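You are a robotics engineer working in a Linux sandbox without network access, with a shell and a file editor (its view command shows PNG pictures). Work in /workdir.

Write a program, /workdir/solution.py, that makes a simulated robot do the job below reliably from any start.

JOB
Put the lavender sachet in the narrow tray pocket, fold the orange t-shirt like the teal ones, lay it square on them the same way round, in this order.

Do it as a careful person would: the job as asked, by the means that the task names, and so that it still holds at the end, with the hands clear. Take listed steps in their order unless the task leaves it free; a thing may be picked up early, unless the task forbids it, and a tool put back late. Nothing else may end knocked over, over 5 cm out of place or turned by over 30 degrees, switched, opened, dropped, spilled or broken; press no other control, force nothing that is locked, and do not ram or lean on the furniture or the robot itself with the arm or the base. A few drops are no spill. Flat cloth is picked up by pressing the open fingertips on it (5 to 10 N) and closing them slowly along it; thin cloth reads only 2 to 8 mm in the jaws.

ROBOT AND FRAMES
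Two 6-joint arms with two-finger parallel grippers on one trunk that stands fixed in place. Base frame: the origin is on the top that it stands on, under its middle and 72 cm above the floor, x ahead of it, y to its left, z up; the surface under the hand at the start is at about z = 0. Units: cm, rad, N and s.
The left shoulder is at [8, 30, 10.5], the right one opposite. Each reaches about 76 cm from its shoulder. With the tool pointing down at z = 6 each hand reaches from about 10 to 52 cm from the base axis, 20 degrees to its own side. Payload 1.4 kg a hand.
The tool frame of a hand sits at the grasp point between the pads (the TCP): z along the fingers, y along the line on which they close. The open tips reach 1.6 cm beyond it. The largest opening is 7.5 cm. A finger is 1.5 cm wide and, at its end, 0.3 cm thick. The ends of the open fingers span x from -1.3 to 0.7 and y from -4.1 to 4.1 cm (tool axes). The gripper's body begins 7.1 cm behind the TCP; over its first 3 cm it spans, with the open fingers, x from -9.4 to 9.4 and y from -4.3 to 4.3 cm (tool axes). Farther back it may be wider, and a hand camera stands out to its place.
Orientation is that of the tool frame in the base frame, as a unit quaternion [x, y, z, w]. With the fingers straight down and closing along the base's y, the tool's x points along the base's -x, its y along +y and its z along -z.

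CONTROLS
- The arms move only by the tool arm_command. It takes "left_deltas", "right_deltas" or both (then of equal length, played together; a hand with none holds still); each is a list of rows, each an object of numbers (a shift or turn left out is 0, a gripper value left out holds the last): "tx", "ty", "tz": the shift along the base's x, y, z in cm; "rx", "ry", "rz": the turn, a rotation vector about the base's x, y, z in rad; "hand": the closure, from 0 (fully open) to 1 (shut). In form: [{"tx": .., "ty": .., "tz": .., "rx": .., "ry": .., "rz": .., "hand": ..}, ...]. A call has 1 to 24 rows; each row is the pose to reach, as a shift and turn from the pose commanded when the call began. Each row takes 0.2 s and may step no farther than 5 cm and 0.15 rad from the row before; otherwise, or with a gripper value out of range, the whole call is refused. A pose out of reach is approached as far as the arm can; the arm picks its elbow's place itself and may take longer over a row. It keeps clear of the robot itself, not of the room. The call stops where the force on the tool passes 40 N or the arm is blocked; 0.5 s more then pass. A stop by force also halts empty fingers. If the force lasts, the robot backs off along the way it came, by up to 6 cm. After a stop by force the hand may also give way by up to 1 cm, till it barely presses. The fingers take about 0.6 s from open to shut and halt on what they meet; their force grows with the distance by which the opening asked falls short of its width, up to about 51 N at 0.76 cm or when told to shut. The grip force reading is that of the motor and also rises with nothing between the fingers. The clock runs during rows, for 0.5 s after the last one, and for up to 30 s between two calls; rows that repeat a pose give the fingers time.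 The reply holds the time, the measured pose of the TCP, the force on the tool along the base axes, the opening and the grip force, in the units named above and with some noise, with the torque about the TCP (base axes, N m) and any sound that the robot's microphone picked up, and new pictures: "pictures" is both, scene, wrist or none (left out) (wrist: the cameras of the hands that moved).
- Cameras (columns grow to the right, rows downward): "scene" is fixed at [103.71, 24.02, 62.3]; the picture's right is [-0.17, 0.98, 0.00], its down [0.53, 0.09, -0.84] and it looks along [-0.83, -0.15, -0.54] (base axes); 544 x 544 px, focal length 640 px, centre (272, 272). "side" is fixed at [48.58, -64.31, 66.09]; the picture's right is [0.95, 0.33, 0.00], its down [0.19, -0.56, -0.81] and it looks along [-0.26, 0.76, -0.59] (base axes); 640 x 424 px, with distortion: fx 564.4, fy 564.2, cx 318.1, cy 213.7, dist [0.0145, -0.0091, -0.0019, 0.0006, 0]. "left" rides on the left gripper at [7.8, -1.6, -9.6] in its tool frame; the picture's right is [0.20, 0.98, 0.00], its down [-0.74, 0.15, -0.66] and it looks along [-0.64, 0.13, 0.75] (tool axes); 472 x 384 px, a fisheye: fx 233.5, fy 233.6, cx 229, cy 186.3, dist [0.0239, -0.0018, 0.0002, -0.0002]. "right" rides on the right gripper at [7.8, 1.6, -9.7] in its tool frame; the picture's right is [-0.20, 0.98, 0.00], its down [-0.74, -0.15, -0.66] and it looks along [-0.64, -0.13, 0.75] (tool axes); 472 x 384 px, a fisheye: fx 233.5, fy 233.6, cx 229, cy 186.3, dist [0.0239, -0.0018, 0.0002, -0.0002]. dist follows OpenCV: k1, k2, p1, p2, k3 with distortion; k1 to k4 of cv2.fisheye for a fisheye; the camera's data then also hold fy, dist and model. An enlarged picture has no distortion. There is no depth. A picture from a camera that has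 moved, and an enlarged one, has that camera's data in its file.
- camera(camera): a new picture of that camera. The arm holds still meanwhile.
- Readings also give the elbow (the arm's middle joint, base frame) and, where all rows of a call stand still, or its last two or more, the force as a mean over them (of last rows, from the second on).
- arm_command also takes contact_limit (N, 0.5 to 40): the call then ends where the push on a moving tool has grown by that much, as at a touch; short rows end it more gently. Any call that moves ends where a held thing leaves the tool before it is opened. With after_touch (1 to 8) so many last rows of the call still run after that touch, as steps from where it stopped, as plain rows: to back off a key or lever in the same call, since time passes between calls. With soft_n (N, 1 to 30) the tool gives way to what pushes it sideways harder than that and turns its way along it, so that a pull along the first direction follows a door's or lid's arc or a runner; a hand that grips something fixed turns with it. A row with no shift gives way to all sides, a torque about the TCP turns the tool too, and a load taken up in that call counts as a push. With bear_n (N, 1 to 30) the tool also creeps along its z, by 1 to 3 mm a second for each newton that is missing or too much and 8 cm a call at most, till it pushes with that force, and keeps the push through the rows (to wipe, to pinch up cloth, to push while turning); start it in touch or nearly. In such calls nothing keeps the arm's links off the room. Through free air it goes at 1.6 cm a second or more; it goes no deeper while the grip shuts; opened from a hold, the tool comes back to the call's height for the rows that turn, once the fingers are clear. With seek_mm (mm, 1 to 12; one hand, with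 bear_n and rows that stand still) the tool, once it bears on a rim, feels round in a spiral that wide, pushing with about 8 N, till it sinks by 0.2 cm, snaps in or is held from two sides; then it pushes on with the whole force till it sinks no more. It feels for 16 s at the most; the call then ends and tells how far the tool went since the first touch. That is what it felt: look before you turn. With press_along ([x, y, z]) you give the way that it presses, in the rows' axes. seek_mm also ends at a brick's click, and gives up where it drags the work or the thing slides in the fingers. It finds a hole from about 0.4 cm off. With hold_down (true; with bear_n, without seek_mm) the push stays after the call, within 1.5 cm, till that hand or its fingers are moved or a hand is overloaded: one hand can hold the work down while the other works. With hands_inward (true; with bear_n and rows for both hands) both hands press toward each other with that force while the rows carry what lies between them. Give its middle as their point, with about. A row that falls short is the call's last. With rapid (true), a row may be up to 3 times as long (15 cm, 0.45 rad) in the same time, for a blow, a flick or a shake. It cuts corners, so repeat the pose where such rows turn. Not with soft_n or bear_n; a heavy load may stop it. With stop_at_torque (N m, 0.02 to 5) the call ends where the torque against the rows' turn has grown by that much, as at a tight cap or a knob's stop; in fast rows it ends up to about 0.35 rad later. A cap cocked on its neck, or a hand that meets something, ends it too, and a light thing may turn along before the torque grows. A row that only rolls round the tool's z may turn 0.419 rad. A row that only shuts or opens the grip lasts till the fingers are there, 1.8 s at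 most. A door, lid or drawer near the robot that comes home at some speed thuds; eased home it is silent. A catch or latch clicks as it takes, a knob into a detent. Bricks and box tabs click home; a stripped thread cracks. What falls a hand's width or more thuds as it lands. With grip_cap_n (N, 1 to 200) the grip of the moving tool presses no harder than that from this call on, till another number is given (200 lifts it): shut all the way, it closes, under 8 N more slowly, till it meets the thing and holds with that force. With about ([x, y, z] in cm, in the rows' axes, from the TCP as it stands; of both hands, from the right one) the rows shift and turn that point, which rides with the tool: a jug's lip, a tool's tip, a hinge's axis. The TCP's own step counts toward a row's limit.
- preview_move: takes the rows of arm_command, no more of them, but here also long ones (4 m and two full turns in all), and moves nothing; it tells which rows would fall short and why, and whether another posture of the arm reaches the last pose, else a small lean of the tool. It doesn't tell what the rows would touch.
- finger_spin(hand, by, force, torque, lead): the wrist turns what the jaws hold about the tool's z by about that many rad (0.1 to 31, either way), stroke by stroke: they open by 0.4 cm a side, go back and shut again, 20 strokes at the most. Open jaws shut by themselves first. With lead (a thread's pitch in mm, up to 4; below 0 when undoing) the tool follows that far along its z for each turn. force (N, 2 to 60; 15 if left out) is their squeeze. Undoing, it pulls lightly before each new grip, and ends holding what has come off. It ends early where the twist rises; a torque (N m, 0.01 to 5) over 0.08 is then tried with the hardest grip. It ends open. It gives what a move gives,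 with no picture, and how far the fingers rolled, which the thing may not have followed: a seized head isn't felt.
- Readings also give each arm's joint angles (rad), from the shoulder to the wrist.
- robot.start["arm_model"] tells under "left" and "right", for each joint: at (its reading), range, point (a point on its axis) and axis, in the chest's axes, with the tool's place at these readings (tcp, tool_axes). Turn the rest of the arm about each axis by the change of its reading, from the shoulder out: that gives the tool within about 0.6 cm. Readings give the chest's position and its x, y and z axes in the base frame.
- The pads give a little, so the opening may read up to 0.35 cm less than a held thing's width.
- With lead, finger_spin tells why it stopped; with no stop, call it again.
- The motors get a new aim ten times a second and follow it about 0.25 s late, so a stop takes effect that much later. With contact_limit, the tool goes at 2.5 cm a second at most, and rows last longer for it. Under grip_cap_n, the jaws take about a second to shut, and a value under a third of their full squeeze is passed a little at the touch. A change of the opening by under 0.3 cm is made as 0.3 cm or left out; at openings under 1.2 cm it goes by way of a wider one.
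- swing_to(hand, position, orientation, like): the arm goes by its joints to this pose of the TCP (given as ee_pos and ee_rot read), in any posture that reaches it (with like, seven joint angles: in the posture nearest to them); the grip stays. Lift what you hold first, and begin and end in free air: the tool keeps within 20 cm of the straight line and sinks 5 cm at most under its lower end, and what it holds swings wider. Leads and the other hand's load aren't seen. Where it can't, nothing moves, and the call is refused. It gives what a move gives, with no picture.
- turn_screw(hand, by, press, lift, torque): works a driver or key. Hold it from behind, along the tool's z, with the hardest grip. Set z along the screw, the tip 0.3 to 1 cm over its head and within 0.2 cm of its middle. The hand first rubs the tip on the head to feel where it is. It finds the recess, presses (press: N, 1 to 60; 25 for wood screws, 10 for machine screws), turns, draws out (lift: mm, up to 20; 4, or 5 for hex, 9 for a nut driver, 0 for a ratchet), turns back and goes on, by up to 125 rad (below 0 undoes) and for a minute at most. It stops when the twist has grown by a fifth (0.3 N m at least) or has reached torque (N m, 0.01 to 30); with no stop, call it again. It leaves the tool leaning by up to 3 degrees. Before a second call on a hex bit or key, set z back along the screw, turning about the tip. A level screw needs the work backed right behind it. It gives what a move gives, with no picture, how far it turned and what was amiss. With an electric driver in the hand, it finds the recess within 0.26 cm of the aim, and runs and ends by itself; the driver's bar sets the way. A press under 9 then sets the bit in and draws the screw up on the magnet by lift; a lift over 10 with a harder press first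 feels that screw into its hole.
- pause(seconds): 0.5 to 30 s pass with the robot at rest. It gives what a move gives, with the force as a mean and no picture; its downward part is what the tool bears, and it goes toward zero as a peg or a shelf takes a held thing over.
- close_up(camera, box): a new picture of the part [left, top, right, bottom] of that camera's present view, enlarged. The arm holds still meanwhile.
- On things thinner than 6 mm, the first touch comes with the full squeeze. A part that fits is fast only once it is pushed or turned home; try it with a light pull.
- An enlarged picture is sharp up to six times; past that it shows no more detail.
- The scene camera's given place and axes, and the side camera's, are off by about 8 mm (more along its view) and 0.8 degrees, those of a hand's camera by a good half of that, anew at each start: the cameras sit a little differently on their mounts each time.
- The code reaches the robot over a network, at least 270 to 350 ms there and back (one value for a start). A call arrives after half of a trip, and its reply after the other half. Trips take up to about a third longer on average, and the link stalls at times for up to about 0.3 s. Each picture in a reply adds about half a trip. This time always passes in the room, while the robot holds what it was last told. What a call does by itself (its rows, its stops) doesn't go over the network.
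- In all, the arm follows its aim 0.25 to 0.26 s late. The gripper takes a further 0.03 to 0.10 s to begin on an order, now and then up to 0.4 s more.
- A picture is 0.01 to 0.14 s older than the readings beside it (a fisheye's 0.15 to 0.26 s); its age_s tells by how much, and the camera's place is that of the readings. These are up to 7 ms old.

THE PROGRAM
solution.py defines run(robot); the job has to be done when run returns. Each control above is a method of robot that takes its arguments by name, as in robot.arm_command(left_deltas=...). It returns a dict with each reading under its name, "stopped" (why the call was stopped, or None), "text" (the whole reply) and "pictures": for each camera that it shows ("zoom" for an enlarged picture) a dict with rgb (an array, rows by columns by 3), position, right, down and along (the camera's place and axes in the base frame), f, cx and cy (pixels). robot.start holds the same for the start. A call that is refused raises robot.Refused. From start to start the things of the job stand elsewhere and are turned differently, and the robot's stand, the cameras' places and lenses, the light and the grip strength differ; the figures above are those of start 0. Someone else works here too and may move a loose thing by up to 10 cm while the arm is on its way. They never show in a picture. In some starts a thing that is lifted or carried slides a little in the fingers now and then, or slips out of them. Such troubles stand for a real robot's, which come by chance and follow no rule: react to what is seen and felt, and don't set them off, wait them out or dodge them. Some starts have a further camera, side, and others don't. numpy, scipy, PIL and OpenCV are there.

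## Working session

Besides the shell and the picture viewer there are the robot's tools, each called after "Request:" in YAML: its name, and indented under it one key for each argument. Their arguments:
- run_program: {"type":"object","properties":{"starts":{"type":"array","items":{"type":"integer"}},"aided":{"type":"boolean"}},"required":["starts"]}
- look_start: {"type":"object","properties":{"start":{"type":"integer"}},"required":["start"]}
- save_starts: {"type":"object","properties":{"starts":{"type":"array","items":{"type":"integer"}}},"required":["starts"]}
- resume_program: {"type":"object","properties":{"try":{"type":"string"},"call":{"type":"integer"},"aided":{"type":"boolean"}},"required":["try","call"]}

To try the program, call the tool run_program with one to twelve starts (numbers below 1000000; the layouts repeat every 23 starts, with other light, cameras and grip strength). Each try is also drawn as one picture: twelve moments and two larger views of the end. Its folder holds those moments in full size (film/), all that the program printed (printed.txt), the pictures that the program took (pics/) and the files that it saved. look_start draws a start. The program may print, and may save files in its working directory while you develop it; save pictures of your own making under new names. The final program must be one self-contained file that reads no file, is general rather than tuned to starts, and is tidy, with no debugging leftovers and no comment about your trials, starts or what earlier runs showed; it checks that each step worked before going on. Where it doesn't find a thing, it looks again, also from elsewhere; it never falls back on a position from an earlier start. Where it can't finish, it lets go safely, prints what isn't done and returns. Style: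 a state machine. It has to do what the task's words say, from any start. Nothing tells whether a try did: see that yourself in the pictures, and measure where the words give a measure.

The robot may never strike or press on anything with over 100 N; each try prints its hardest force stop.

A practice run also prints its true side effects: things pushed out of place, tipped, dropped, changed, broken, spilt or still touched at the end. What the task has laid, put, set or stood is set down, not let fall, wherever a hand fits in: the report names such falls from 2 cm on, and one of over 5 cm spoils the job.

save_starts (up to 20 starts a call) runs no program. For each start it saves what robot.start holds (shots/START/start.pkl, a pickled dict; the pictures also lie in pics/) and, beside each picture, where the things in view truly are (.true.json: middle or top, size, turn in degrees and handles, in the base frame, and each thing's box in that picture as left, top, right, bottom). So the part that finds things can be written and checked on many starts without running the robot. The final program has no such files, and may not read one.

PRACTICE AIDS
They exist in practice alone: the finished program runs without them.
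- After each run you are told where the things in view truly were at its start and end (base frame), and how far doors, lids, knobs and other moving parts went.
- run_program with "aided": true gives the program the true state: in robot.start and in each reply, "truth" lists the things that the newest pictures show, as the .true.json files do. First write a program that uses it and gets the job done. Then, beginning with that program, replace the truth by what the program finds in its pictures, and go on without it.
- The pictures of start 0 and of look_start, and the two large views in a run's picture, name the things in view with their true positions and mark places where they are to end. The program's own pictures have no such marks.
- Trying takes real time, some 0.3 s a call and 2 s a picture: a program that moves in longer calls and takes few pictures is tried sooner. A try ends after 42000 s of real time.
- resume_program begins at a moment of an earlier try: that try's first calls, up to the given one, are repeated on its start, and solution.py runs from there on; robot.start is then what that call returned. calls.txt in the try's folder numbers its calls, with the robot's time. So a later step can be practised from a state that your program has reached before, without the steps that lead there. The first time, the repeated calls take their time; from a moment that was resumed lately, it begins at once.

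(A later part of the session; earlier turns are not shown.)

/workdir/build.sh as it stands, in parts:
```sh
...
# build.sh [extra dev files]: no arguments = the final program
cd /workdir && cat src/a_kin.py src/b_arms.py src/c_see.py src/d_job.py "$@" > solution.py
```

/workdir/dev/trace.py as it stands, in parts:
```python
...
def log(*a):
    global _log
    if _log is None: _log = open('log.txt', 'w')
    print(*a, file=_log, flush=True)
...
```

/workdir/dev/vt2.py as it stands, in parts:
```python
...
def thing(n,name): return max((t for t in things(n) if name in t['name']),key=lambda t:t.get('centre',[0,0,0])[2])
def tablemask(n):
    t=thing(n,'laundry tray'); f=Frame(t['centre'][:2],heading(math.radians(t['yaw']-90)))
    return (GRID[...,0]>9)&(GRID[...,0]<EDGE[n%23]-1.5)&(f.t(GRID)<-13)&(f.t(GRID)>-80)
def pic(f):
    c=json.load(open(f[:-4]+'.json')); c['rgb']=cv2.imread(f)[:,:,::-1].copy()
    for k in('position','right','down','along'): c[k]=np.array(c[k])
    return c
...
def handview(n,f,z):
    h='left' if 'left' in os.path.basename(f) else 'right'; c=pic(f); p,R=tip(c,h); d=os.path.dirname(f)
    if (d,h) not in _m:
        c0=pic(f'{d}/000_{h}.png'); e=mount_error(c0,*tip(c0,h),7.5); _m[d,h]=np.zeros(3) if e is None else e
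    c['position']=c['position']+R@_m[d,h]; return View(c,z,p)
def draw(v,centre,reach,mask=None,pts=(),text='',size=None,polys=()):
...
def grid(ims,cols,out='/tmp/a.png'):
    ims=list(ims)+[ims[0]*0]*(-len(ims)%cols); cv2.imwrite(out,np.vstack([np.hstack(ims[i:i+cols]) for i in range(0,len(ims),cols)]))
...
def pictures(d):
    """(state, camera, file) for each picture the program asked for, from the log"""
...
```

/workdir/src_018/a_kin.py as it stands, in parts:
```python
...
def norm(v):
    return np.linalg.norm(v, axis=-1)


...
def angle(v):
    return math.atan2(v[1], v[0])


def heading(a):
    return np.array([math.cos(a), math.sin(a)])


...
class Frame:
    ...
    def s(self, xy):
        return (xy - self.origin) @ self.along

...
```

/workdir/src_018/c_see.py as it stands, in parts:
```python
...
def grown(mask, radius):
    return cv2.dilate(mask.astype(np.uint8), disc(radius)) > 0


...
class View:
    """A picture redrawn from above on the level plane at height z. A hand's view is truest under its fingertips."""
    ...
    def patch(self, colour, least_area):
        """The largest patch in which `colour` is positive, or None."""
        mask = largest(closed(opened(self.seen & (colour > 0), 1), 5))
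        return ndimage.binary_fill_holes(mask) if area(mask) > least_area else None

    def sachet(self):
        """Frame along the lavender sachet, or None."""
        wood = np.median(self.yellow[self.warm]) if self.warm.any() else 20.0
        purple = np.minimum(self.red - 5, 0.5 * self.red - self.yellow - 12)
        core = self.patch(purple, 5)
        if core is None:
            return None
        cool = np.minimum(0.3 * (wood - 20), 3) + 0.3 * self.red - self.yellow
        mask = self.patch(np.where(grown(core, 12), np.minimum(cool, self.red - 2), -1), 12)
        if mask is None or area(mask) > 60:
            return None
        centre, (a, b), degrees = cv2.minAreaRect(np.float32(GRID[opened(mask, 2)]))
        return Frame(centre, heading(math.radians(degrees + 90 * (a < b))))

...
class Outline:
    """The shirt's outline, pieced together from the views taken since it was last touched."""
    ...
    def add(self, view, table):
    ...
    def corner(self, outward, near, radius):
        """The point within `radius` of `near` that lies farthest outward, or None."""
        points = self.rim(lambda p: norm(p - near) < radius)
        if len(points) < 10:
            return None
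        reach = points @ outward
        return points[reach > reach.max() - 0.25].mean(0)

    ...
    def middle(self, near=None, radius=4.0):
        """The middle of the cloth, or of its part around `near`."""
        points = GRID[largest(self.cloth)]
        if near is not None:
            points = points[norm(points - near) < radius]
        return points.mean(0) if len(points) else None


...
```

```bash
cd /workdir && cat /tmp/sa.py; cat dev/vt2.py; cat sheet2.py; cat pk.py; cat fin.py; ls runs | tail -15
```

```text
exec(open('/workdir/dev/vt2.py').read())
def pictures(d):
    """(state, camera, file) for each picture the program asked for, from the log"""
    L=open(d+'/log.txt').read().splitlines(); st=None; out=[]
    files={c:[f for f in sorted(glob.glob(d+f'/pics/*_{c}.png')) if no(f)>0] for c in('left','right','scene')}
    for l in L:
        if l.startswith('STATE'): st=l.split()[1]
        m=re.search(r' (scene|left|right|right/left|left/right)$',l) if l.startswith('[') else None
        if m:
            for c in m[1].split('/'):
                if files[c]: out.append((st,c,files[c].pop(0)))
    return out
if __name__=='__main__':
    ims=[];E_=[]
    for d in sorted(glob.glob('runs/01[5-8]_start*')):
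        if not os.path.exists(d+'/log.txt'): continue
        n=int(d.split('start')[1]); L=open(d+'/log.txt').read().splitlines(); E=[l for l in L if l.startswith('END')]
        if not E: continue
        s=[t for t in json.loads(E[-1][4:]) if 'sachet' in t['name']]
        P=[p for p in pictures(d) if p[0]=='stow_sachet' and p[1]=='left']
        if not s or not P: continue
        s=s[0]; v=handview(n,P[-1][2],1.7); f=v.sachet()
        if f is None: print(d,'None'); ims.append(draw(v,s['centre'],8,None,[],d[5:],200)); continue
        e=f.origin-s['centre'][:2]; y=math.degrees(wrap(2*(angle(f.along)-math.radians(s['yaw'])))/2); E_.append([*e,y])
        if norm(e)>1.2 or abs(y)>10: print(d,e.round(1),round(y)); ims.append(draw(v,s['centre'],8,None,[(f.origin,(0,0,255))],d[5:],200))
    print(len(E_),np.mean(E_,0).round(2),np.std(E_,0).round(2))
    if ims: grid(ims,6)
"""helpers for offline vision tests (src version)"""
import sys,glob,json,re,time,pickle,os
for f in ('a_kin','b_arms','c_see'): exec(open(f'/workdir/src/{f}.py').read())
EDGE={0:62,1:62,2:62,3:62,4:62,5:67,6:62,7:62,8:62,9:60,10:67,11:62,12:62,13:59,14:62,15:54.5,16:67,17:62,18:59,19:62,20:62,21:62,22:62}
ORDER=[6,7,9,11,13,14,16,17,18,19,21,22]
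def things(n): return json.load(open(f'/workdir/shots/{n%23}/pics/000_scene.true.json'))['things']
def thing(n,name): return max((t for t in things(n) if name in t['name']),key=lambda t:t.get('centre',[0,0,0])[2])
def tablemask(n):
    t=thing(n,'laundry tray'); f=Frame(t['centre'][:2],heading(math.radians(t['yaw']-90)))
    return (GRID[...,0]>9)&(GRID[...,0]<EDGE[n%23]-1.5)&(f.t(GRID)<-13)&(f.t(GRID)>-80)
def pic(f):
    c=json.load(open(f[:-4]+'.json')); c['rgb']=cv2.imread(f)[:,:,::-1].copy()
    for k in('position','right','down','along'): c[k]=np.array(c[k])
    return c
def tip(c,h):
    s=SIDE[h]; C=np.array([[.2*s,.98,0],[-.74,.15*s,-.66],[-.64,.13*s,.75]]); R=np.array([c['right'],c['down'],c['along']]).T@C
    U,_,V=np.linalg.svd(R); R=U@V
    return c['position']+R@[-7.8,1.6*s,11.25],R
_m={}
def handview(n,f,z):
    h='left' if 'left' in os.path.basename(f) else 'right'; c=pic(f); p,R=tip(c,h); d=os.path.dirname(f)
    if (d,h) not in _m:
        c0=pic(f'{d}/000_{h}.png'); e=mount_error(c0,*tip(c0,h),7.5); _m[d,h]=np.zeros(3) if e is None else e
    c['position']=c['position']+R@_m[d,h]; return View(c,z,p)
def draw(v,centre,reach,mask=None,pts=(),text='',size=None,polys=()):
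    im=(np.clip(v.rgb,0,1)*255).astype(np.uint8)[:,:,::-1].copy(); im[~v.seen]//=3
    px=lambda p:tuple(int(round(x)) for x in ((np.asarray(p)[:2]-CORNER)*SCALE)[::-1])
    if mask is not None: cv2.drawContours(im,cv2.findContours(mask.astype(np.uint8),cv2.RETR_LIST,cv2.CHAIN_APPROX_NONE)[0],-1,(255,0,0),1)
    for P,col in polys: cv2.polylines(im,[np.array([px(p) for p in P])],True,col,1)
    for p,col in pts:
        if p is not None: cv2.circle(im,px(p),2,col,-1)
    r=int(reach*SCALE); c=px(centre); im=cv2.copyMakeBorder(im,300,300,300,300,0)[c[1]+300-r:c[1]+300+r,c[0]+300-r:c[0]+300+r][::-1,::-1].copy()
    if size: im=cv2.resize(im,(size,size),interpolation=cv2.INTER_AREA if size<2*r else cv2.INTER_LINEAR)
    cv2.putText(im,text,(2,11),0,.4,(0,0,0),3); cv2.putText(im,text,(2,11),0,.4,(255,255,255),1); return im
def rect(f,size): return [f.point(a*size[0]/2,b*size[1]/2) for a,b in((1,1),(1,-1),(-1,-1),(-1,1))]
def grid(ims,cols,out='/tmp/a.png'):
    ims=list(ims)+[ims[0]*0]*(-len(ims)%cols); cv2.imwrite(out,np.vstack([np.hstack(ims[i:i+cols]) for i in range(0,len(ims),cols)]))
def truths(d): return {l.split()[1]:json.loads(l[l.index('{'):]) for l in open(d+'/log.txt') if l.startswith('TRUTH')}
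no=lambda f:int(os.path.basename(f)[:3])
def stages(d):
    """(state tag, truth, scene file, zoom file) for each zoom of a traced run"""
    T=[(l.split()[1],json.loads(l[l.index('{'):])) for l in open(d+'/log.txt') if l.startswith('TRUTH')]
    zs=sorted(glob.glob(d+'/pics/*_zoom.png'))
    return [(tag,t,f"{d}/pics/{no(z)-1:03d}_scene.png",z) for (tag,t),z in zip(T,zs)]
def pictures(d):
    """(state, camera, file) for each picture the program asked for, from the log"""
    L=open(d+'/log.txt').read().splitlines(); st=None; out=[]
    files={c:[f for f in sorted(glob.glob(d+f'/pics/*_{c}.png')) if no(f)>0] for c in('left','right','scene')}
    for l in L:
        if l.startswith('STATE'): st=l.split()[1]
        m=re.search(r' (scene|left|right|right/left|left/right)$',l) if l.startswith('[') else None
        if m:
            for c in m[1].split('/'):
                if files[c]: out.append((st,c,files[c].pop(0)))
    return out
"""sheet2.py out cell run tags starts... : one row per start; tags = comma list of tag[:index] of the traced zooms"""
import sys,glob,json,os,numpy as np,cv2
out,cell,run,tags=sys.argv[1],int(sys.argv[2]),sys.argv[3],sys.argv[4].split(',')
rows=[]
for n in sys.argv[5:]:
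    d=f'runs/{run}_start{n}'; T=[l.split()[1] for l in open(d+'/log.txt') if l.startswith('TRUTH')]; zs=sorted(glob.glob(d+'/pics/*_zoom.png')); ims=[]
    for t in tags:
        name,_,i=t.partition(':'); c=np.zeros((int(cell*.85),cell,3),np.uint8); fs=[z for k,z in zip(T,zs) if k==name]
        try:
            f=fs[int(i or 0)]; im=cv2.imread(f); s=min(cell/im.shape[1],c.shape[0]/im.shape[0]); im=cv2.resize(im,None,fx=s,fy=s,interpolation=cv2.INTER_AREA)[:c.shape[0],:cell]; c[:im.shape[0],:im.shape[1]]=im
            for col,w in (((0,0,0),3),((255,255,255),1)): cv2.putText(c,n+':'+os.path.basename(f)[:3],(2,12),0,.45,col,w)
        except IndexError: pass
        ims.append(c)
    rows.append(np.hstack(ims))
k=int(os.environ.get('K',1)); rows+=[rows[0]*0]*(-len(rows)%k)
cv2.imwrite(out,np.vstack([np.hstack(rows[i:i+k]) for i in range(0,len(rows),k)]))
"""pk.py run starts: packet truth on the table (shirt frame), while held on the pile and at the end (pile frame)"""
exec(open('/workdir/dev/vt2.py').read())
run=sys.argv[1]
R=lambda v:np.round(np.array(v,float),1).tolist()
for n in map(int,sys.argv[2:]):
    d=f'runs/{run}_start{n}'; L=open(d+'/log.txt').read().splitlines(); E=json.loads([l for l in L if l.startswith('END')][-1][4:])
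    i=[k for k,l in enumerate(L) if l.startswith('STATE stack')]
    if not i: continue
    i=i[-1]; fr=eval(L[i].split('frame')[1]); S=Frame(fr[:2],heading(math.radians(fr[2])))
    t=max((t for t in E if 'teal' in t['name']),key=lambda t:t['centre'][2]); P=Frame(t['centre'][:2],heading(math.radians(t['yaw']-90)))
    st=stages(d); print('==',n,[l for l in L if 'VARIANT' in l][0],[l.strip() for l in L[i:] if 'extents' in l][:1],[l for l in L if 'PILE err' in l][-1].strip()[:34])
    def show(tag,f,s):
        q=np.array(s['corners']+s['own_corners'][:2]+[s['neck']]); c=np.c_[f.s(q[:,:2]),f.t(q[:,:2]),q[:,2]]; b=c[:4]; o=np.argsort(b[:,0]); nr,fr=b[o[:2]],b[o[2:]]; nr,fr=nr[np.argsort(-nr[:,1])],fr[np.argsort(-fr[:,1])]
        yaw=math.degrees(math.atan2(fr[1,0]-fr[0,0],fr[0,1]-fr[1,1])); ax=math.degrees(angle(fr.mean(0)-c[6]))
        print(f'  {tag:5s} near',R(nr[:,:2]),'far',R(fr[:,:2]),'hem',R(c[4:6,0]),'neck',R(c[6]),'top',s['top_z'],f'| n2f {fr[:,0].mean()-c[6,0]:.1f} foldyaw {yaw:.0f} axis {ax:.0f}')
    a=[x for x in st if x[0]=='check_fold'][-1]; show('table',S,a[1])
    b=[x for x in st if x[0]=='stack']
    for k in ([0,-1] if len(b)>1 else range(len(b))): show('held',P,b[k][1])
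    show('end',P,[t for t in E if 'orange' in t['name']][0])
    W=[l for l in L[i:] if l.startswith('[') and 'l cmd' in l and 'r cmd' in l and 'w0.' in l]
    for l,f in ((W[0],S),(W[-1],P)): print('   hands',[(R([f.s(np.array(eval(p))[:2]),f.t(np.array(eval(p))[:2]),eval(p)[2]]),w) for p,w in re.findall(r'at(\[.*?\]) Fz\S+ (w\S+)',l)],end='')
    print()
"""fin.py run starts... : final scene crop and last wrist picture rectified, with the pile's true outline"""
exec(open('/workdir/dev/vt2.py').read())
run=sys.argv[1]; ims=[]; C=int(os.environ.get('C',310))
for n in map(int,sys.argv[2:]):
    d=f'runs/{run}_start{n}'; L=open(d+'/log.txt').read().splitlines(); E=json.loads([l for l in L if l.startswith('END')][-1][4:])
    t=max((t for t in E if 'teal' in t['name']),key=lambda t:t['centre'][2]); s=[t for t in E if 'orange' in t['name']][0]; f=Frame(t['centre'][:2],heading(math.radians(t['yaw']-90)))
    c=pic(sorted(glob.glob(d+'/pics/*_scene.png'))[-1]); u=project(c,np.array([at(f.point(2),5)]))[0].astype(int)
    im=cv2.copyMakeBorder(c['rgb'][:,:,::-1].copy(),200,200,200,200,0)[u[1]+200-115:u[1]+200+115,u[0]+200-115:u[0]+200+115]; im=cv2.resize(im,(C,C),interpolation=cv2.INTER_CUBIC); ims.append(im)
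    w=sorted(glob.glob(d+'/pics/*_left.png'))[-1]
    ims.append(draw(handview(n,w,6.5),f.origin,17,None,[(s['neck'],(0,0,255))],f'{n}',C,[(rect(f,(22.9,18.9)),(255,255,0)),(np.array(s['corners']),(0,255,0))]))
grid(ims,int(os.environ.get('K',6)))
017_start6
017_start7
017_start9
018_start1
018_start10
018_start13
018_start15
018_start17
018_start19
018_start2
018_start21
018_start22
018_start6
018_start7
018_start9
```

```bash
cd /workdir && python - <<'E'
import re
p='src/c_see.py'; s=open(p).read()
old="""        mask = self.patch(np.where(grown(core, 12), np.minimum(cool, self.red - 2), -1), 12)
"""
new="""        lit = grown(core, 12) & (self.light > 0.5 * np.median(self.light[core]))
        mask = self.patch(np.where(lit, np.minimum(cool, self.red - 2), -1), 12)
"""
assert old in s; open(p,'w').write(s.replace(old,new))
E
python /tmp/sa.py; ls dev
```

```text
runs/016_start16 [2.  0.6] 13
runs/017_start15 [0.3 1.2] 1
46 [0.04 0.01 0.47] [0.41 0.41 3.19]
arms.py
cam.py
camerr.py
e008.py
e009.py
e010.py
e012.py
feas.py
fitcol.py
fitcol2.py
kin.py
lib0.py
lib1.py
mock0.py
mock1.py
mock2.py
probe2.py
see.py
topview.py
trace.py
v014.py
v015.py
v016.py
v017.py
v018.py
vt.py
vt2.py
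```

```bash
cd /workdir && grep -h -A6 "STATE take_first_sleeve" runs/01[4-8]_start*/log.txt | grep GRIP | awk '{print}' | head -70; cat runs/018_start19/log.txt | cut -c1-230 | grep -v TRUTH | sed -n 22,60p
```

```text
  GRIP left [25.3, -6.3] moved [0.5, -0.6] corner2 scene_err [-0.3, 2.2] wrist_err [0.2, 1.6] yaw -157 z [0.0, 0.0, -1.0]
  GRIP left [35.4, 17.0] moved [0.3, 0.1] corner2 scene_err [5.3, 7.7] wrist_err [5.5, 7.8] yaw -139 z [0.0, 0.0, -1.0]
  GRIP left [35.8, 17.0] moved [-0.3, 0.4] corner2 scene_err [-6.7, 7.5] wrist_err [-7.1, 8.0] yaw -138 z [0.0, 0.0, -1.0]
  GRIP left [35.0, 16.4] moved [1.0, -0.3] corner2 scene_err [-3.0, 2.9] wrist_err [-2.0, 2.7] yaw -140 z [0.0, 0.0, -1.0]
  GRIP left [33.5, 17.1] moved [0.2, -0.8] corner2 scene_err [1.2, 7.2] wrist_err [1.4, 6.4] yaw -145 z [0.0, 0.0, -1.0]
  GRIP left [27.9, -3.1] moved [2.2, 1.0] corner2 scene_err [-2.5, 1.5] wrist_err [-0.3, 2.5] yaw -150 z [0.0, 0.0, -1.0]
  GRIP left [27.1, -11.7] moved [0.6, -0.7] corner2 scene_err [-1.2, 1.8] wrist_err [-0.6, 1.1] yaw -161 z [0.0, 0.0, -1.0]
  GRIP left [35.8, -0.0] moved [1.5, -1.1] corner2 scene_err [-3.0, 0.7] wrist_err [-1.5, -0.4] yaw -160 z [0.0, 0.0, -1.0]
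  GRIP left [32.2, -4.3] moved [1.3, -0.3] corner2 scene_err [-1.8, 1.5] wrist_err [-0.5, 1.2] yaw -161 z [0.0, 0.0, -1.0]
  GRIP left [26.1, 5.5] moved [-1.2, -1.3] corner2 scene_err [-1.1, 1.2] wrist_err [-2.2, -0.1] yaw -149 z [0.0, 0.0, -1.0]
  GRIP left [29.3, -23.8] moved [-0.2, -1.2] corner2 scene_err [-0.6, -0.5] wrist_err [-0.8, -1.7] yaw -111 z [-0.25, -0.67, -0.7]
  GRIP left [32.6, 6.9] moved [1.8, 0.7] corner2 scene_err [-1.4, 4.1] wrist_err [0.4, 4.8] yaw -156 z [0.0, 0.0, -1.0]
  GRIP left [28.8, 6.6] moved [3.7, 0.5] corner3 scene_err [-3.2, 6.8] wrist_err [0.5, 7.3] yaw -143 z [0.0, 0.0, -1.0]
  GRIP left [25.8, 7.4] moved [1.6, 0.2] corner1 scene_err [0.8, 4.8] wrist_err [2.4, 5.0] yaw -142 z [0.0, 0.0, -1.0]
  GRIP left [26.5, 6.3] moved [1.7, -0.0] corner0 scene_err [-2.8, 2.4] wrist_err [-1.0, 2.3] yaw -139 z [0.0, 0.0, -1.0]
  GRIP left [28.1, -1.6] moved [-0.4, -1.6] corner2 scene_err [-0.5, 1.5] wrist_err [-0.9, -0.1] yaw -152 z [0.0, 0.0, -1.0]
  GRIP left [32.1, -9.9] moved [-1.1, -0.6] corner2 scene_err [0.2, 1.3] wrist_err [-0.9, 0.8] yaw -163 z [0.1, 0.03, -1.0]
  GRIP left [29.5, -6.7] moved [0.1, -0.4] corner2 scene_err [-1.8, 1.4] wrist_err [-1.7, 1.1] yaw -162 z [0.0, 0.0, -1.0]
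  GRIP left [31.7, -12.3] moved [-0.6, -1.1] corner2 scene_err [0.2, 2.7] wrist_err [-0.4, 1.6] yaw -170 z [0.1, 0.02, -1.0]
  GRIP left [30.7, -10.6] moved [1.5, -1.0] corner2 scene_err [-2.2, 1.2] wrist_err [-0.8, 0.2] yaw -160 z [0.0, 0.0, -1.0]
  GRIP left [24.1, -5.7] moved [-0.9, 0.1] corner2 scene_err [-0.2, 2.1] wrist_err [-1.0, 2.2] yaw -157 z [0.0, 0.0, -1.0]
  GRIP left [27.9, -3.2] moved [2.2, 0.9] corner2 scene_err [-2.5, 1.5] wrist_err [-0.3, 2.4] yaw -150 z [0.0, 0.0, -1.0]
  GRIP left [27.1, -11.7] moved [0.7, -0.3] corner2 scene_err [-1.3, 1.4] wrist_err [-0.6, 1.1] yaw -161 z [0.0, 0.0, -1.0]
  GRIP left [35.8, -0.0] moved [1.4, -1.1] corner2 scene_err [-2.9, 0.7] wrist_err [-1.5, -0.4] yaw -161 z [0.0, 0.0, -1.0]
  GRIP left [32.1, -4.3] moved [1.4, -0.3] corner2 scene_err [-2.1, 1.5] wrist_err [-0.6, 1.2] yaw -160 z [0.0, 0.0, -1.0]
  GRIP left [26.1, 6.4] moved [-1.1, -0.1] corner2 scene_err [-1.1, 0.9] wrist_err [-2.2, 0.8] yaw -148 z [0.0, 0.0, -1.0]
  GRIP left [29.1, -24.2] moved [-0.4, -1.3] corner2 scene_err [-0.6, -0.7] wrist_err [-1.0, -2.1] yaw -111 z [-0.26, -0.67, -0.7]
  GRIP left [28.1, -1.7] moved [-0.6, -1.7] corner2 scene_err [-0.3, 1.5] wrist_err [-0.9, -0.2] yaw -152 z [0.0, 0.0, -1.0]
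  GRIP left [32.2, -10.0] moved [-1.1, -0.8] corner2 scene_err [0.3, 1.5] wrist_err [-0.8, 0.7] yaw -163 z [0.1, 0.03, -1.0]
  GRIP left [29.3, -6.8] moved [0.0, -0.7] corner2 scene_err [-1.9, 1.6] wrist_err [-1.9, 1.0] yaw -163 z [0.0, 0.0, -1.0]
  GRIP left [31.7, -12.2] moved [-0.5, -0.4] corner2 scene_err [0.1, 2.1] wrist_err [-0.4, 1.7] yaw -170 z [0.2, 0.03, -0.98]
  GRIP left [30.7, -10.6] moved [1.5, -1.0] corner2 scene_err [-2.3, 1.2] wrist_err [-0.8, 0.2] yaw -160 z [0.0, 0.0, -1.0]
  GRIP left [33.4, -3.6] moved [-0.4, -1.2] corner2 scene_err [-0.2, 1.8] wrist_err [-0.6, 0.5] yaw -155 z [0.0, 0.0, -1.0]
  GRIP left [27.3, 4.9] moved [-0.4, -0.6] corner2 scene_err [-0.5, 1.8] wrist_err [-0.9, 1.2] yaw -150 z [0.0, 0.0, -1.0]
  GRIP left [31.8, -4.2] moved [1.0, -0.4] corner2 scene_err [-1.9, 1.7] wrist_err [-0.9, 1.3] yaw -161 z [0.0, 0.0, -1.0]
  GRIP left [31.8, 3.8] moved [-0.2, 0.7] corner2 scene_err [-1.0, 2.4] wrist_err [-1.3, 3.2] yaw -159 z [0.0, 0.0, -1.0]
  GRIP left [20.5, -10.9] moved [0.9, 1.1] corner2 scene_err [-1.3, 0.4] wrist_err [-0.4, 1.5] yaw -152 z [0.0, 0.0, -1.0]
  GRIP left [30.0, 4.1] moved [1.4, 0.8] corner2 scene_err [-2.2, 1.2] wrist_err [-0.8, 2.0] yaw -146 z [0.0, 0.0, -1.0]
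  GRIP left [20.3, -17.7] moved [-0.8, 0.9] corner2 scene_err [-1.3, -0.7] wrist_err [-2.1, 0.2] yaw -136 z [-0.34, -0.33, -0.88]
  GRIP left [30.9, -22.3] moved [0.0, -0.8] corner2 scene_err [-1.3, -0.4] wrist_err [-1.3, -1.2] yaw -114 z [-0.29, -0.66, -0.7]
  GRIP left [27.5, -1.6] moved [1.1, 0.0] corner2 scene_err [-1.4, 2.5] wrist_err [-0.3, 2.6] yaw -159 z [0.0, 0.0, -1.0]
  GRIP left [23.9, -14.7] moved [0.5, -0.6] corner2 scene_err [-0.9, 2.0] wrist_err [-0.4, 1.5] yaw -142 z [-0.23, -0.18, -0.96]
  GRIP left [25.8, -14.4] moved [0.5, -0.0] corner2 scene_err [-1.4, 1.0] wrist_err [-1.0, 1.0] yaw -175 z [0.2, 0.02, -0.98]
  GRIP left [27.5, -3.5] moved [1.4, 0.3] corner2 scene_err [-2.2, 1.8] wrist_err [-0.7, 2.1] yaw -150 z [0.0, 0.0, -1.0]
  GRIP left [25.6, 6.4] moved [-1.5, -0.4] corner2 scene_err [-1.1, 1.1] wrist_err [-2.7, 0.8] yaw -149 z [0.0, 0.0, -1.0]
  GRIP left [22.5, -14.1] moved [0.2, -0.4] corner2 scene_err [-2.2, 2.1] wrist_err [-2.0, 1.7] yaw -145 z [-0.24, -0.17, -0.96]
  GRIP left [33.2, 3.2] moved [1.3, 0.2] corner2 scene_err [-1.2, 2.5] wrist_err [0.1, 2.6] yaw -158 z [0.0, 0.0, -1.0]
  GRIP left [20.4, -11.2] moved [0.6, 0.0] corner2 scene_err [-1.1, 1.2] wrist_err [-0.5, 1.2] yaw -152 z [0.0, 0.0, -1.0]
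  GRIP left [30.1, 3.9] moved [1.3, 0.4] corner2 scene_err [-2.0, 1.4] wrist_err [-0.7, 1.8] yaw -147 z [0.0, 0.0, -1.0]
  GRIP left [20.2, -18.0] moved [-1.7, -0.4] corner2 scene_err [-0.5, 0.4] wrist_err [-2.2, -0.1] yaw -144 z [-0.45, -0.33, -0.83]
  GRIP left [30.9, -22.5] moved [-1.1, -1.4] corner2 scene_err [-0.2, -0.1] wrist_err [-1.3, -1.4] yaw -114 z [-0.29, -0.66, -0.7]
  GRIP left [31.7, -12.3] moved [-0.5, -0.5] corner2 scene_err [0.1, 2.1] wrist_err [-0.4, 1.6] yaw -170 z [0.2, 0.03, -0.98]
  GRIP left [27.5, -1.6] moved [1.0, -0.0] corner2 scene_err [-1.3, 2.6] wrist_err [-0.3, 2.6] yaw -160 z [0.0, 0.0, -1.0]
  GRIP left [24.1, -14.5] moved [0.7, -0.3] corner2 scene_err [-0.9, 2.0] wrist_err [-0.2, 1.7] yaw -142 z [-0.23, -0.18, -0.96]
  GRIP left [26.3, -14.1] moved [1.0, 0.5] corner2 scene_err [-1.5, 0.8] wrist_err [-0.5, 1.3] yaw -175 z [0.2, 0.02, -0.98]
  GRIP left [27.7, -3.3] moved [1.9, 0.4] corner2 scene_err [-2.4, 1.9] wrist_err [-0.5, 2.3] yaw -150 z [0.0, 0.0, -1.0]
  GRIP left [27.1, -11.8] moved [0.5, -0.5] corner2 scene_err [-1.1, 1.5] wrist_err [-0.6, 1.0] yaw -161 z [0.0, 0.0, -1.0]
  GRIP left [27.8, 5.5] moved [-0.1, -0.0] corner2 scene_err [-0.3, 1.8] wrist_err [-0.4, 1.8] yaw -149 z [0.0, 0.0, -1.0]
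  GRIP left [26.2, 5.5] moved [-1.0, -1.4] corner2 scene_err [-1.1, 1.3] wrist_err [-2.1, -0.1] yaw -148 z [0.0, 0.0, -1.0]
  GRIP left [33.4, 3.4] moved [1.6, 0.5] corner2 scene_err [-1.3, 2.2] wrist_err [0.3, 2.8] yaw -158 z [0.0, 0.0, -1.0]
  GRIP left [34.0, 1.5] moved [0.0, 0.0] corner2 scene_err [3.2, -0.6] wrist_err [3.2, -0.6] yaw -147 z [0.0, 0.0, -1.0]
  GRIP left [37.8, 30.3] moved [-2.6, -0.9] corner2 scene_err [8.9, 3.0] wrist_err [6.2, 2.2] yaw -106 z [0.0, 0.0, -1.0]
  GRIP left [32.2, 30.2] moved [-2.1, 1.8] corner3 scene_err [0.3, 0.2] wrist_err [-1.8, 2.1] yaw -128 z [0.06, 0.08, -1.0]
  GRIP left [20.8, 26.2] moved [0.0, 0.0] corner0 scene_err [-10.1, 5.0] wrist_err [-10.1, 5.0] yaw -130 z [0.0, 0.0, -1.0]
  GRIP left [20.8, 26.2] moved [0.0, 0.0] corner0 scene_err [-10.1, 5.0] wrist_err [-10.1, 5.0] yaw -130 z [0.0, 0.0, -1.0]
  GRIP left [28.6, -24.8] moved [-0.3, -2.0] corner2 scene_err [-1.1, -0.7] wrist_err [-1.5, -2.7] yaw -110 z [-0.25, -0.67, -0.7]
  GRIP left [30.9, -22.7] moved [-1.1, -1.6] corner2 scene_err [-0.2, -0.1] wrist_err [-1.3, -1.6] yaw -114 z [-0.29, -0.65, -0.7]
  GRIP left [27.4, -1.8] moved [0.9, -0.1] corner2 scene_err [-1.3, 2.6] wrist_err [-0.4, 2.4] yaw -160 z [0.0, 0.0, -1.0]
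  GRIP left [23.9, -14.7] moved [0.7, -0.5] corner2 scene_err [-1.1, 2.0] wrist_err [-0.4, 1.5] yaw -142 z [-0.23, -0.18, -0.96]
  GRIP left [26.3, -14.1] moved [1.0, 0.5] corner2 scene_err [-1.5, 0.8] wrist_err [-0.5, 1.3] yaw -175 z [0.2, 0.02, -0.98]
STATE take_first_sleeve frame None
[44.8 real 39] n22 gap8.2 l cmd[34.8, 0.2, 4.8] at[35.0, 0.1, 5.6] Fz1.7 w4.0 left
  GRIP left [34.0, 1.5] moved [0.0, 0.0] corner2 scene_err [3.2, -0.6] wrist_err [3.2, -0.6] yaw -147 z [0.0, 0.0, -1.0]
[49.7 real 297] n13 gap10.2 l cmd[34.8, 0.2, -0.9] at[35.8, -0.7, 0.6] Fz5.3 w0.35 
[55.2 real 212] n23 gap9.6 l cmd[33.0, 22.5, 28.5] at[32.9, 21.9, 27.9] Fz-2.9 w0.35 scene
STATE spread_by_sleeves frame None
[61.1 real 82] n21 gap5.8 r cmd[37.8, 5.2, 4.8] at[38.0, 5.0, 5.3] Fz-1.5 w4.0 right
  GRIP right [37.0, 4.1] moved [0.0, 0.0] corner1 scene_err [5.4, -18.2] wrist_err [5.4, -18.2] yaw 143 z [0.0, -0.0, -1.0]
[65.1 real 57] n13 gap6.2 r cmd[37.8, 5.2, -0.9] at[38.5, 5.8, 0.4] Fz2.6 w0.0 
[67.4 real 35] n7 gap5.8 r cmd[37.8, 5.2, 4.8] at[38.0, 5.0, 5.1] Fz-2.2 w3.98 right
  GRIP right [37.0, 4.1] moved [0.0, 0.0] corner1 scene_err [5.4, -18.2] wrist_err [5.4, -18.2] yaw 143 z [0.0, -0.0, -1.0]
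[71.1 real 53] n13 gap6.2 r cmd[37.8, 5.2, -0.9] at[38.8, 6.1, 0.4] Fz2.0 w0.0 
[73.4 real 34] n7 gap5.8 r cmd[37.8, 5.2, 4.8] at[37.9, 5.1, 5.4] Fz-2.8 w3.98 right
  GRIP right [38.5, 13.9] moved [1.5, 9.8] corner1 scene_err [5.4, -18.2] wrist_err [6.9, -8.4] yaw 143 z [0.0, -0.0, -1.0]
[77.3 real 66] n14 gap3.0 r cmd[39.3, 15.0, -0.9] at[39.3, 14.6, 0.9] Fz7.5 w0.0 
TROUBLE spread_by_sleeves the fingers keep closing on nothing
[81.8 real 109] n15 gap1.0 l cmd[33.0, 22.5, 2.0] at[33.6, 22.2, 3.0] Fz1.3 w0.35 r cmd[39.3, 15.0, 2.0] at[39.4, 14.9, 1.8] Fz-1.1 w0.0 
[84.6 real 104] n7 gap1.6 l cmd[33.0, 22.5, 9.0] at[33.1, 22.4, 8.5] Fz-3.7 w2.78 r cmd[39.3, 15.0, 9.0] at[39.4, 15.0, 7.8] Fz-2.9 w2.81 
[89.3 real 42] n19 gap2.9 l cmd[26.0, 29.0, 19.0] at[25.9, 28.8, 18.7] Fz-4.3 w2.78 r cmd[26.0, -23.0, 19.0] at[26.3, -22.8, 19.0] Fz1.7 w2.81 scene
STATE take_first_sleeve frame None
[94.5 real 16] n17 gap39.3 l cmd[41.9, 30.7, 4.8] at[41.8, 30.6, 5.4] Fz2.2 w3.98 left
  GRIP left [37.8, 30.3] moved [-2.6, -0.9] corner2 scene_err [8.9, 3.0] wrist_err [6.2, 2.2] yaw -106 z [0.0, 0.0, -1.0]
[99.0 real 155] n13 gap38.3 l cmd[39.3, 29.8, -0.9] at[41.1, 31.2, 1.8] Fz11.9 w0.39 
[103.3 real 143] n17 gap30.1 l cmd[33.0, 25.0, 28.5] at[32.7, 24.8, 27.7] Fz-2.6 w0.32 scene
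STATE spread_by_sleeves frame None
TROUBLE spread_by_sleeves the second sleeve doesn't show
[106.2 real 55] n6 gap35.9 l cmd[33.0, 25.0, 2.0] at[33.5, 24.8, 2.7] Fz3.9 w0.32 
[108.9 real 76] n7 gap37.0 l cmd[33.0, 25.0, 9.0] at[33.2, 24.9, 8.5] Fz-3.3 w2.76 
[111.2 real 24] n7 gap37.6 l cmd[26.0, 29.0, 19.0] at[25.8, 29.2, 18.9] Fz-3.7 w2.76 r cmd[26.0, -23.0, 19.0] at[26.3, -22.9, 19.0] Fz1.5 w2.81 scene
STATE take_first_sleeve frame None
[116.7 real 32] n19 gap34.8 l cmd[35.5, 27.4, 4.8] at[35.4, 27.4, 4.9] Fz2.1 w3.98 left
  GRIP left [32.2, 30.2] moved [-2.1, 1.8] corner3 scene_err [0.3, 0.2] wrist_err [-1.8, 2.1] yaw -128 z [0.06, 0.08, -1.0]
[120.6 real 154] n13 gap35.7 l cmd[33.4, 29.2, -0.9] at[36.3, 29.8, 2.0] Fz13.2 w0.62 
[125.5 real 191] n20 gap30.1 l cmd[33.0, 25.0, 28.5] at[32.8, 24.8, 28.0] Fz-4.0 w0.53 scene
STATE spread_by_sleeves frame None
[130.7 real 160] n18 gap11.2 r cmd[38.1, 9.7, 4.8] at[38.2, 9.1, 4.2] Fz-2.6 w4.09 right
  GRIP right [36.9, 9.0] moved [0.0, 0.0] corner1 scene_err [-0.1, -10.2] wrist_err [-0.1, -10.2] yaw 122 z [-0.25, 0.41, -0.88]
[134.7 real 129] n13 gap12.3 r cmd[38.1, 9.7, -0.9] at[39.0, 10.0, 1.1] Fz7.0 w0.0 
[137.0 real 90] n7 gap12.1 r cmd[38.1, 9.7, 4.8] at[38.2, 9.5, 5.0] Fz0.4 w3.98 right
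```

```bash
cd /workdir && cat > /tmp/sl.py <<'E'
exec(open('/workdir/dev/vt2.py').read())
ims=[];rows=[]
for d in sorted(glob.glob('runs/01[78]_start*'))+sorted(glob.glob('runs/015_start*')):
    if not os.path.exists(d+'/log.txt'): continue
    n=int(d.split('start')[1]); P=pictures(d); k=[i for i,p in enumerate(P) if p[0]=='take_first_sleeve' and p[1]=='left']
    if not k: continue
    sc=[p for p in P[:k[0]] if p[1]=='scene'][-1][2]; w=P[k[0]][2]
    t=thing(n,'orange'); oc=np.array(t['own_corners'])[2,:2]; T=tablemask(n)
    o=Outline(); o.add(View(pic(sc),0.3),T); c=o.corner(heading(1.9),o.middle(),25)
    v=handview(n,w,0.2); ow=Outline(); ow.add(v,T)
    r=[ow.corner(heading(h),c,rad) for h,rad in ((1.9,5),(2.35,6.5),(2.6,6.5))]
    print(d[5:], (c-oc).round(1), *[None if x is None else (x-oc).round(1) for x in r], round(math.degrees(angle(oc-o.middle()))))
    if d[5:8] in sys.argv[1:]: ims.append(draw(v,oc,11,ow.cloth,[(oc,(0,255,0)),(c,(0,0,0)),(r[0],(0,0,255)),(r[1],(255,0,255))],d[5:],220))
grid(ims,6)
E
python /tmp/sl.py 018 017
```

```text
017_start1 [-2.6 -0.1] [-0.7  2.1] [-1.1  1.8] [-3.1 -1.1] 106
017_start15 [-2.5  0.9] [-2.7  0.8] [-7.  -2.5] [-7.  -2.5] 119
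017_start16 [1.3 1.6] [-2.4  1.5] [-2.7  1.3] [-3.2  0.3] 139
017_start17 [0.3 2.2] [-0.   2.7] [-3.2  0.2] [-4.2 -1. ] 114
017_start18 [0.7 0.8] [0.2 1.3] [-1.5 -0.3] [-3.2 -2.3] 110
017_start19 [-1.3  0.8] [-0.7  2.3] [-1.  2.] [-1.9  0.4] 128
017_start21 [2.2 1.9] [-1.7  1. ] [-2.6  0.2] [-3.1 -0.4] 134
017_start22 [0.5 1.4] [-1.6 -1.6] [-3.  -2.7] [-3.6 -3.3] 108
017_start5 [-0.9  2.3] [-0.1  1.2] [-2.5 -0.8] [-3.8 -2.3] 94
017_start6 [-1.8  1.6] [-0.2  2.7] [-4.4 -0.5] [-6.3 -2.6] 94
017_start7 [-0.2  1.7] [-0.4  1.7] [-1.1  1.1] [-3.4 -2. ] 114
017_start9 [-5.   3.7] [-1.6  0.8] [-6.  -2.1] [-6.4 -2.5] 60
018_start1 [-2.5 -0.1] [-0.7  2.1] [-1.   1.9] [-2.9 -1. ] 107
018_start10 [-2.6  1.2] [-0.3  0.9] [-2.2 -0.9] [-4.3 -3.3] 97
018_start13 [-0.3  1.8] [-0.3  1.8] [-1.   1.2] [-3.1 -1.6] 125
018_start15 [-2.5  0.9] [-3.9 -0.1] [-5.9 -1.3] [-6.1 -1.6] 120
018_start17 [0.3 2.2] [-0.   2.6] [-3.2  0.2] [-4.2 -1. ] 114
018_start19 [-1.3  0.8] [-1.3  2.1] [-1.7  1.8] [-3.2 -0.3] 128
018_start2 [-0.7  3.5] None [-1.8 -2.8] [-1.8 -2.8] 107
018_start22 [0.5 1.4] [-1.7 -1.8] [-3.5 -3.2] [-3.6 -3.2] 108
018_start6 [-1.8  1.6] [-0.2  2.7] [-4.4 -0.5] [-6.3 -2.6] 94
018_start7 [-0.1  1.6] [-0.4  1.7] [-1.   1.2] [-3.4 -2.1] 114
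018_start9 [-4.5  3.9] [-1.2  1. ] [-5.2 -1.6] [-5.9 -2.2] 60
015_start0 [1.2 2.2] [-0.5  2.4] [-4.9  0.6] [-4.9  0.6] 101
015_start1 [-2.6 -0.1] [-0.3  2.4] [-0.8  2. ] [-2.9 -0.9] 107
015_start10 [-2.7  1.2] [-0.   1.1] [-2.3 -0.9] [-4.3 -3.3] 97
015_start12 [-2.2  2.6] [-1.7 -0.6] [-5.  -2.7] [-5.3 -2.9] 88
015_start14 [-0.6  0.7] [-1.   1.1] [-5.  -1.7] [-5.5 -2.4] 94
015_start15 [-2.5  0.9] [-2.7  0.8] [-6.8 -2.5] [-6.8 -2.5] 119
015_start2 [-0.6  3.5] None [-1.8 -2.3] [-2.  -2.5] 107
015_start20 [-1.9  3. ] [-0.8 -0.1] [-2.2 -1.3] [-3.7 -2.9] 113
015_start3 [0.1 2.3] [-0.9  0.8] [-3.5 -1.3] [-4.2 -2. ] 113
015_start4 [0.4 1.8] [-1.8  1. ] [-4.8 -0.7] [-5. -1.] 99
015_start5 [-0.9  2.3] [-0.   1.4] [-2.6 -0.8] [-3.8 -2.1] 94
015_start8 [-0.9  3.2] [-1.7  0.4] [-4.5 -1.4] [-4.7 -1.6] 99
```

View /tmp/a.png

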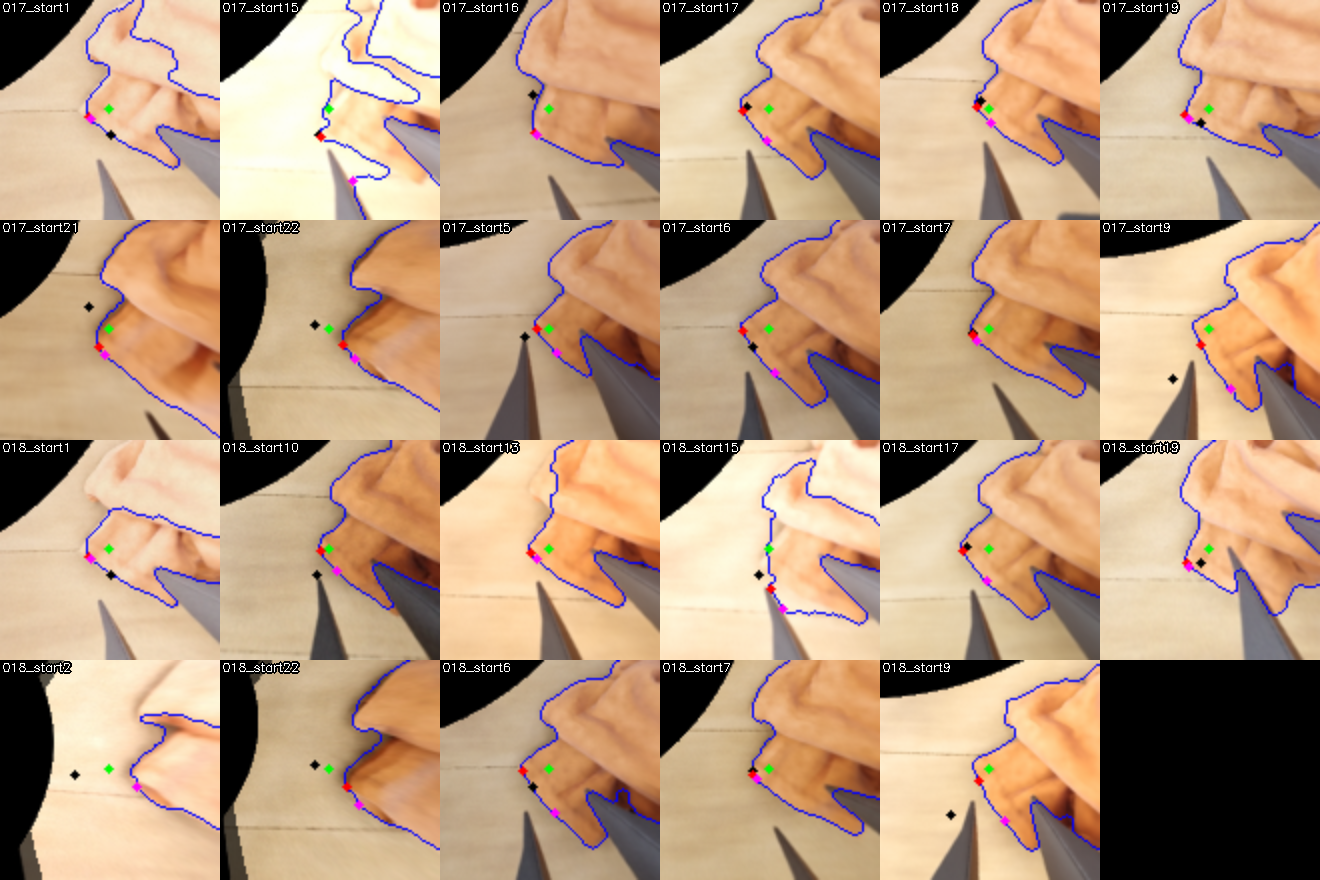

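```bash
cd /workdir && cat > /tmp/sl2.py <<'E'
exec(open('/workdir/dev/vt2.py').read())
H=(1.9,2.0,2.1,2.2); S={h:[] for h in H}; W={h:[] for h in H}; N=[]
for d in sorted(glob.glob('runs/01[5-8]_start*')):
    if not os.path.exists(d+'/log.txt'): continue
    n=int(d.split('start')[1]); P=pictures(d); k=[i for i,p in enumerate(P) if p[0]=='take_first_sleeve' and p[1]=='left']
    if not k: continue
    sc=[p for p in P[:k[0]] if p[1]=='scene'][-1][2]; w=P[k[0]][2]
    t=thing(n,'orange'); oc=np.array(t['own_corners'])[2,:2]; T=tablemask(n)
    o=Outline(); o.add(View(pic(sc),0.3),T); ow=Outline(); ow.add(handview(n,w,0.2),T); N.append(d[5:])
    for h in H:
        S[h].append(o.corner(heading(h),o.middle(),25)-oc); x=ow.corner(heading(h),oc+[3.2,-.6],7); W[h].append([9,9] if x is None else x-oc)
for T in (S,W):
    for h in H:
        e=np.array(T[h]); m=np.median(e,0); print(h,m.round(1),e.std(0).round(2),[(N[i][1:],e[i].round(1).tolist()) for i in np.nonzero(norm(e-m)>2.6)[0]])
E
python /tmp/sl2.py
```

```text
1.9 [-0.8  1.6] [1.62 0.99] [('16_start21', [2.1, 2.0]), ('16_start9', [-4.9, 3.7]), ('17_start21', [2.2, 1.9]), ('17_start9', [-5.0, 3.7]), ('18_start9', [-4.5, 3.9])]
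2.0 [-1.2  1.5] [1.91 0.9 ] [('16_start21', [2.1, 2.0]), ('16_start9', [-6.5, 2.9]), ('17_start21', [2.1, 1.9]), ('17_start9', [-6.6, 3.0]), ('18_start9', [-6.6, 3.0])]
2.1 [-1.5  1.2] [2.3  0.88] [('15_start12', [-5.3, 1.1]), ('15_start14', [-3.5, -0.7]), ('16_start21', [1.9, 1.9]), ('16_start9', [-8.4, 2.1]), ('17_start16', [1.1, 1.6]), ('17_start21', [2.0, 1.8]), ('17_start9', [-8.4, 2.1]), ('18_start9', [-8.6, 2.0])]
2.2 [-2.5  0.7] [2.95 1.  ] [('15_start12', [-7.5, -0.3]), ('15_start14', [-5.3, -1.9]), ('16_start14', [-5.3, -1.9]), ('16_start18', [0.1, 0.5]), ('16_start21', [1.8, 1.8]), ('16_start9', [-10.7, 0.5]), ('17_start16', [1.0, 1.5]), ('17_start18', [0.1, 0.5]), ('17_start21', [1.8, 1.8]), ('17_start9', [-11.6, -0.0]), ('18_start2', [-1.4, 3.1]), ('18_start9', [-11.4, 0.1])]
1.9 [-0.7  1.3] [0.83 1.27] [('15_start2', [-1.1, -1.9]), ('17_start22', [-1.6, -1.6]), ('18_start15', [-3.6, -0.1]), ('18_start2', [-0.9, -2.3]), ('18_start22', [-1.7, -1.8])]
2.0 [-0.8  1.2] [0.84 1.28] [('15_start2', [-1.2, -2.0]), ('17_start22', [-1.6, -1.6]), ('18_start15', [-3.6, -0.1]), ('18_start2', [-1.2, -2.5]), ('18_start22', [-1.7, -1.8])]
2.1 [-1.3  0.9] [0.92 1.27] [('15_start2', [-1.5, -2.1]), ('17_start22', [-1.9, -1.7]), ('18_start2', [-1.6, -2.7]), ('18_start22', [-2.0, -2.0])]
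2.2 [-1.7  0.7] [0.91 1.28] [('15_start2', [-1.9, -2.4]), ('17_start22', [-2.1, -1.9]), ('18_start2', [-2.1, -3.0]), ('18_start22', [-2.2, -2.2])]
```

```bash
cd /workdir && K=2 python sheet2.py /tmp/a.png 235 018 check_flat:-1,fold_sides:-1,check_fold:0,stack:-1 7 9 22 17 1 6 15 2 10 13 && cp /tmp/a.png /tmp/b.png && python fin.py 018 7 9 22 17 1 6 15 2 10 13
```

```text
(no output)
```

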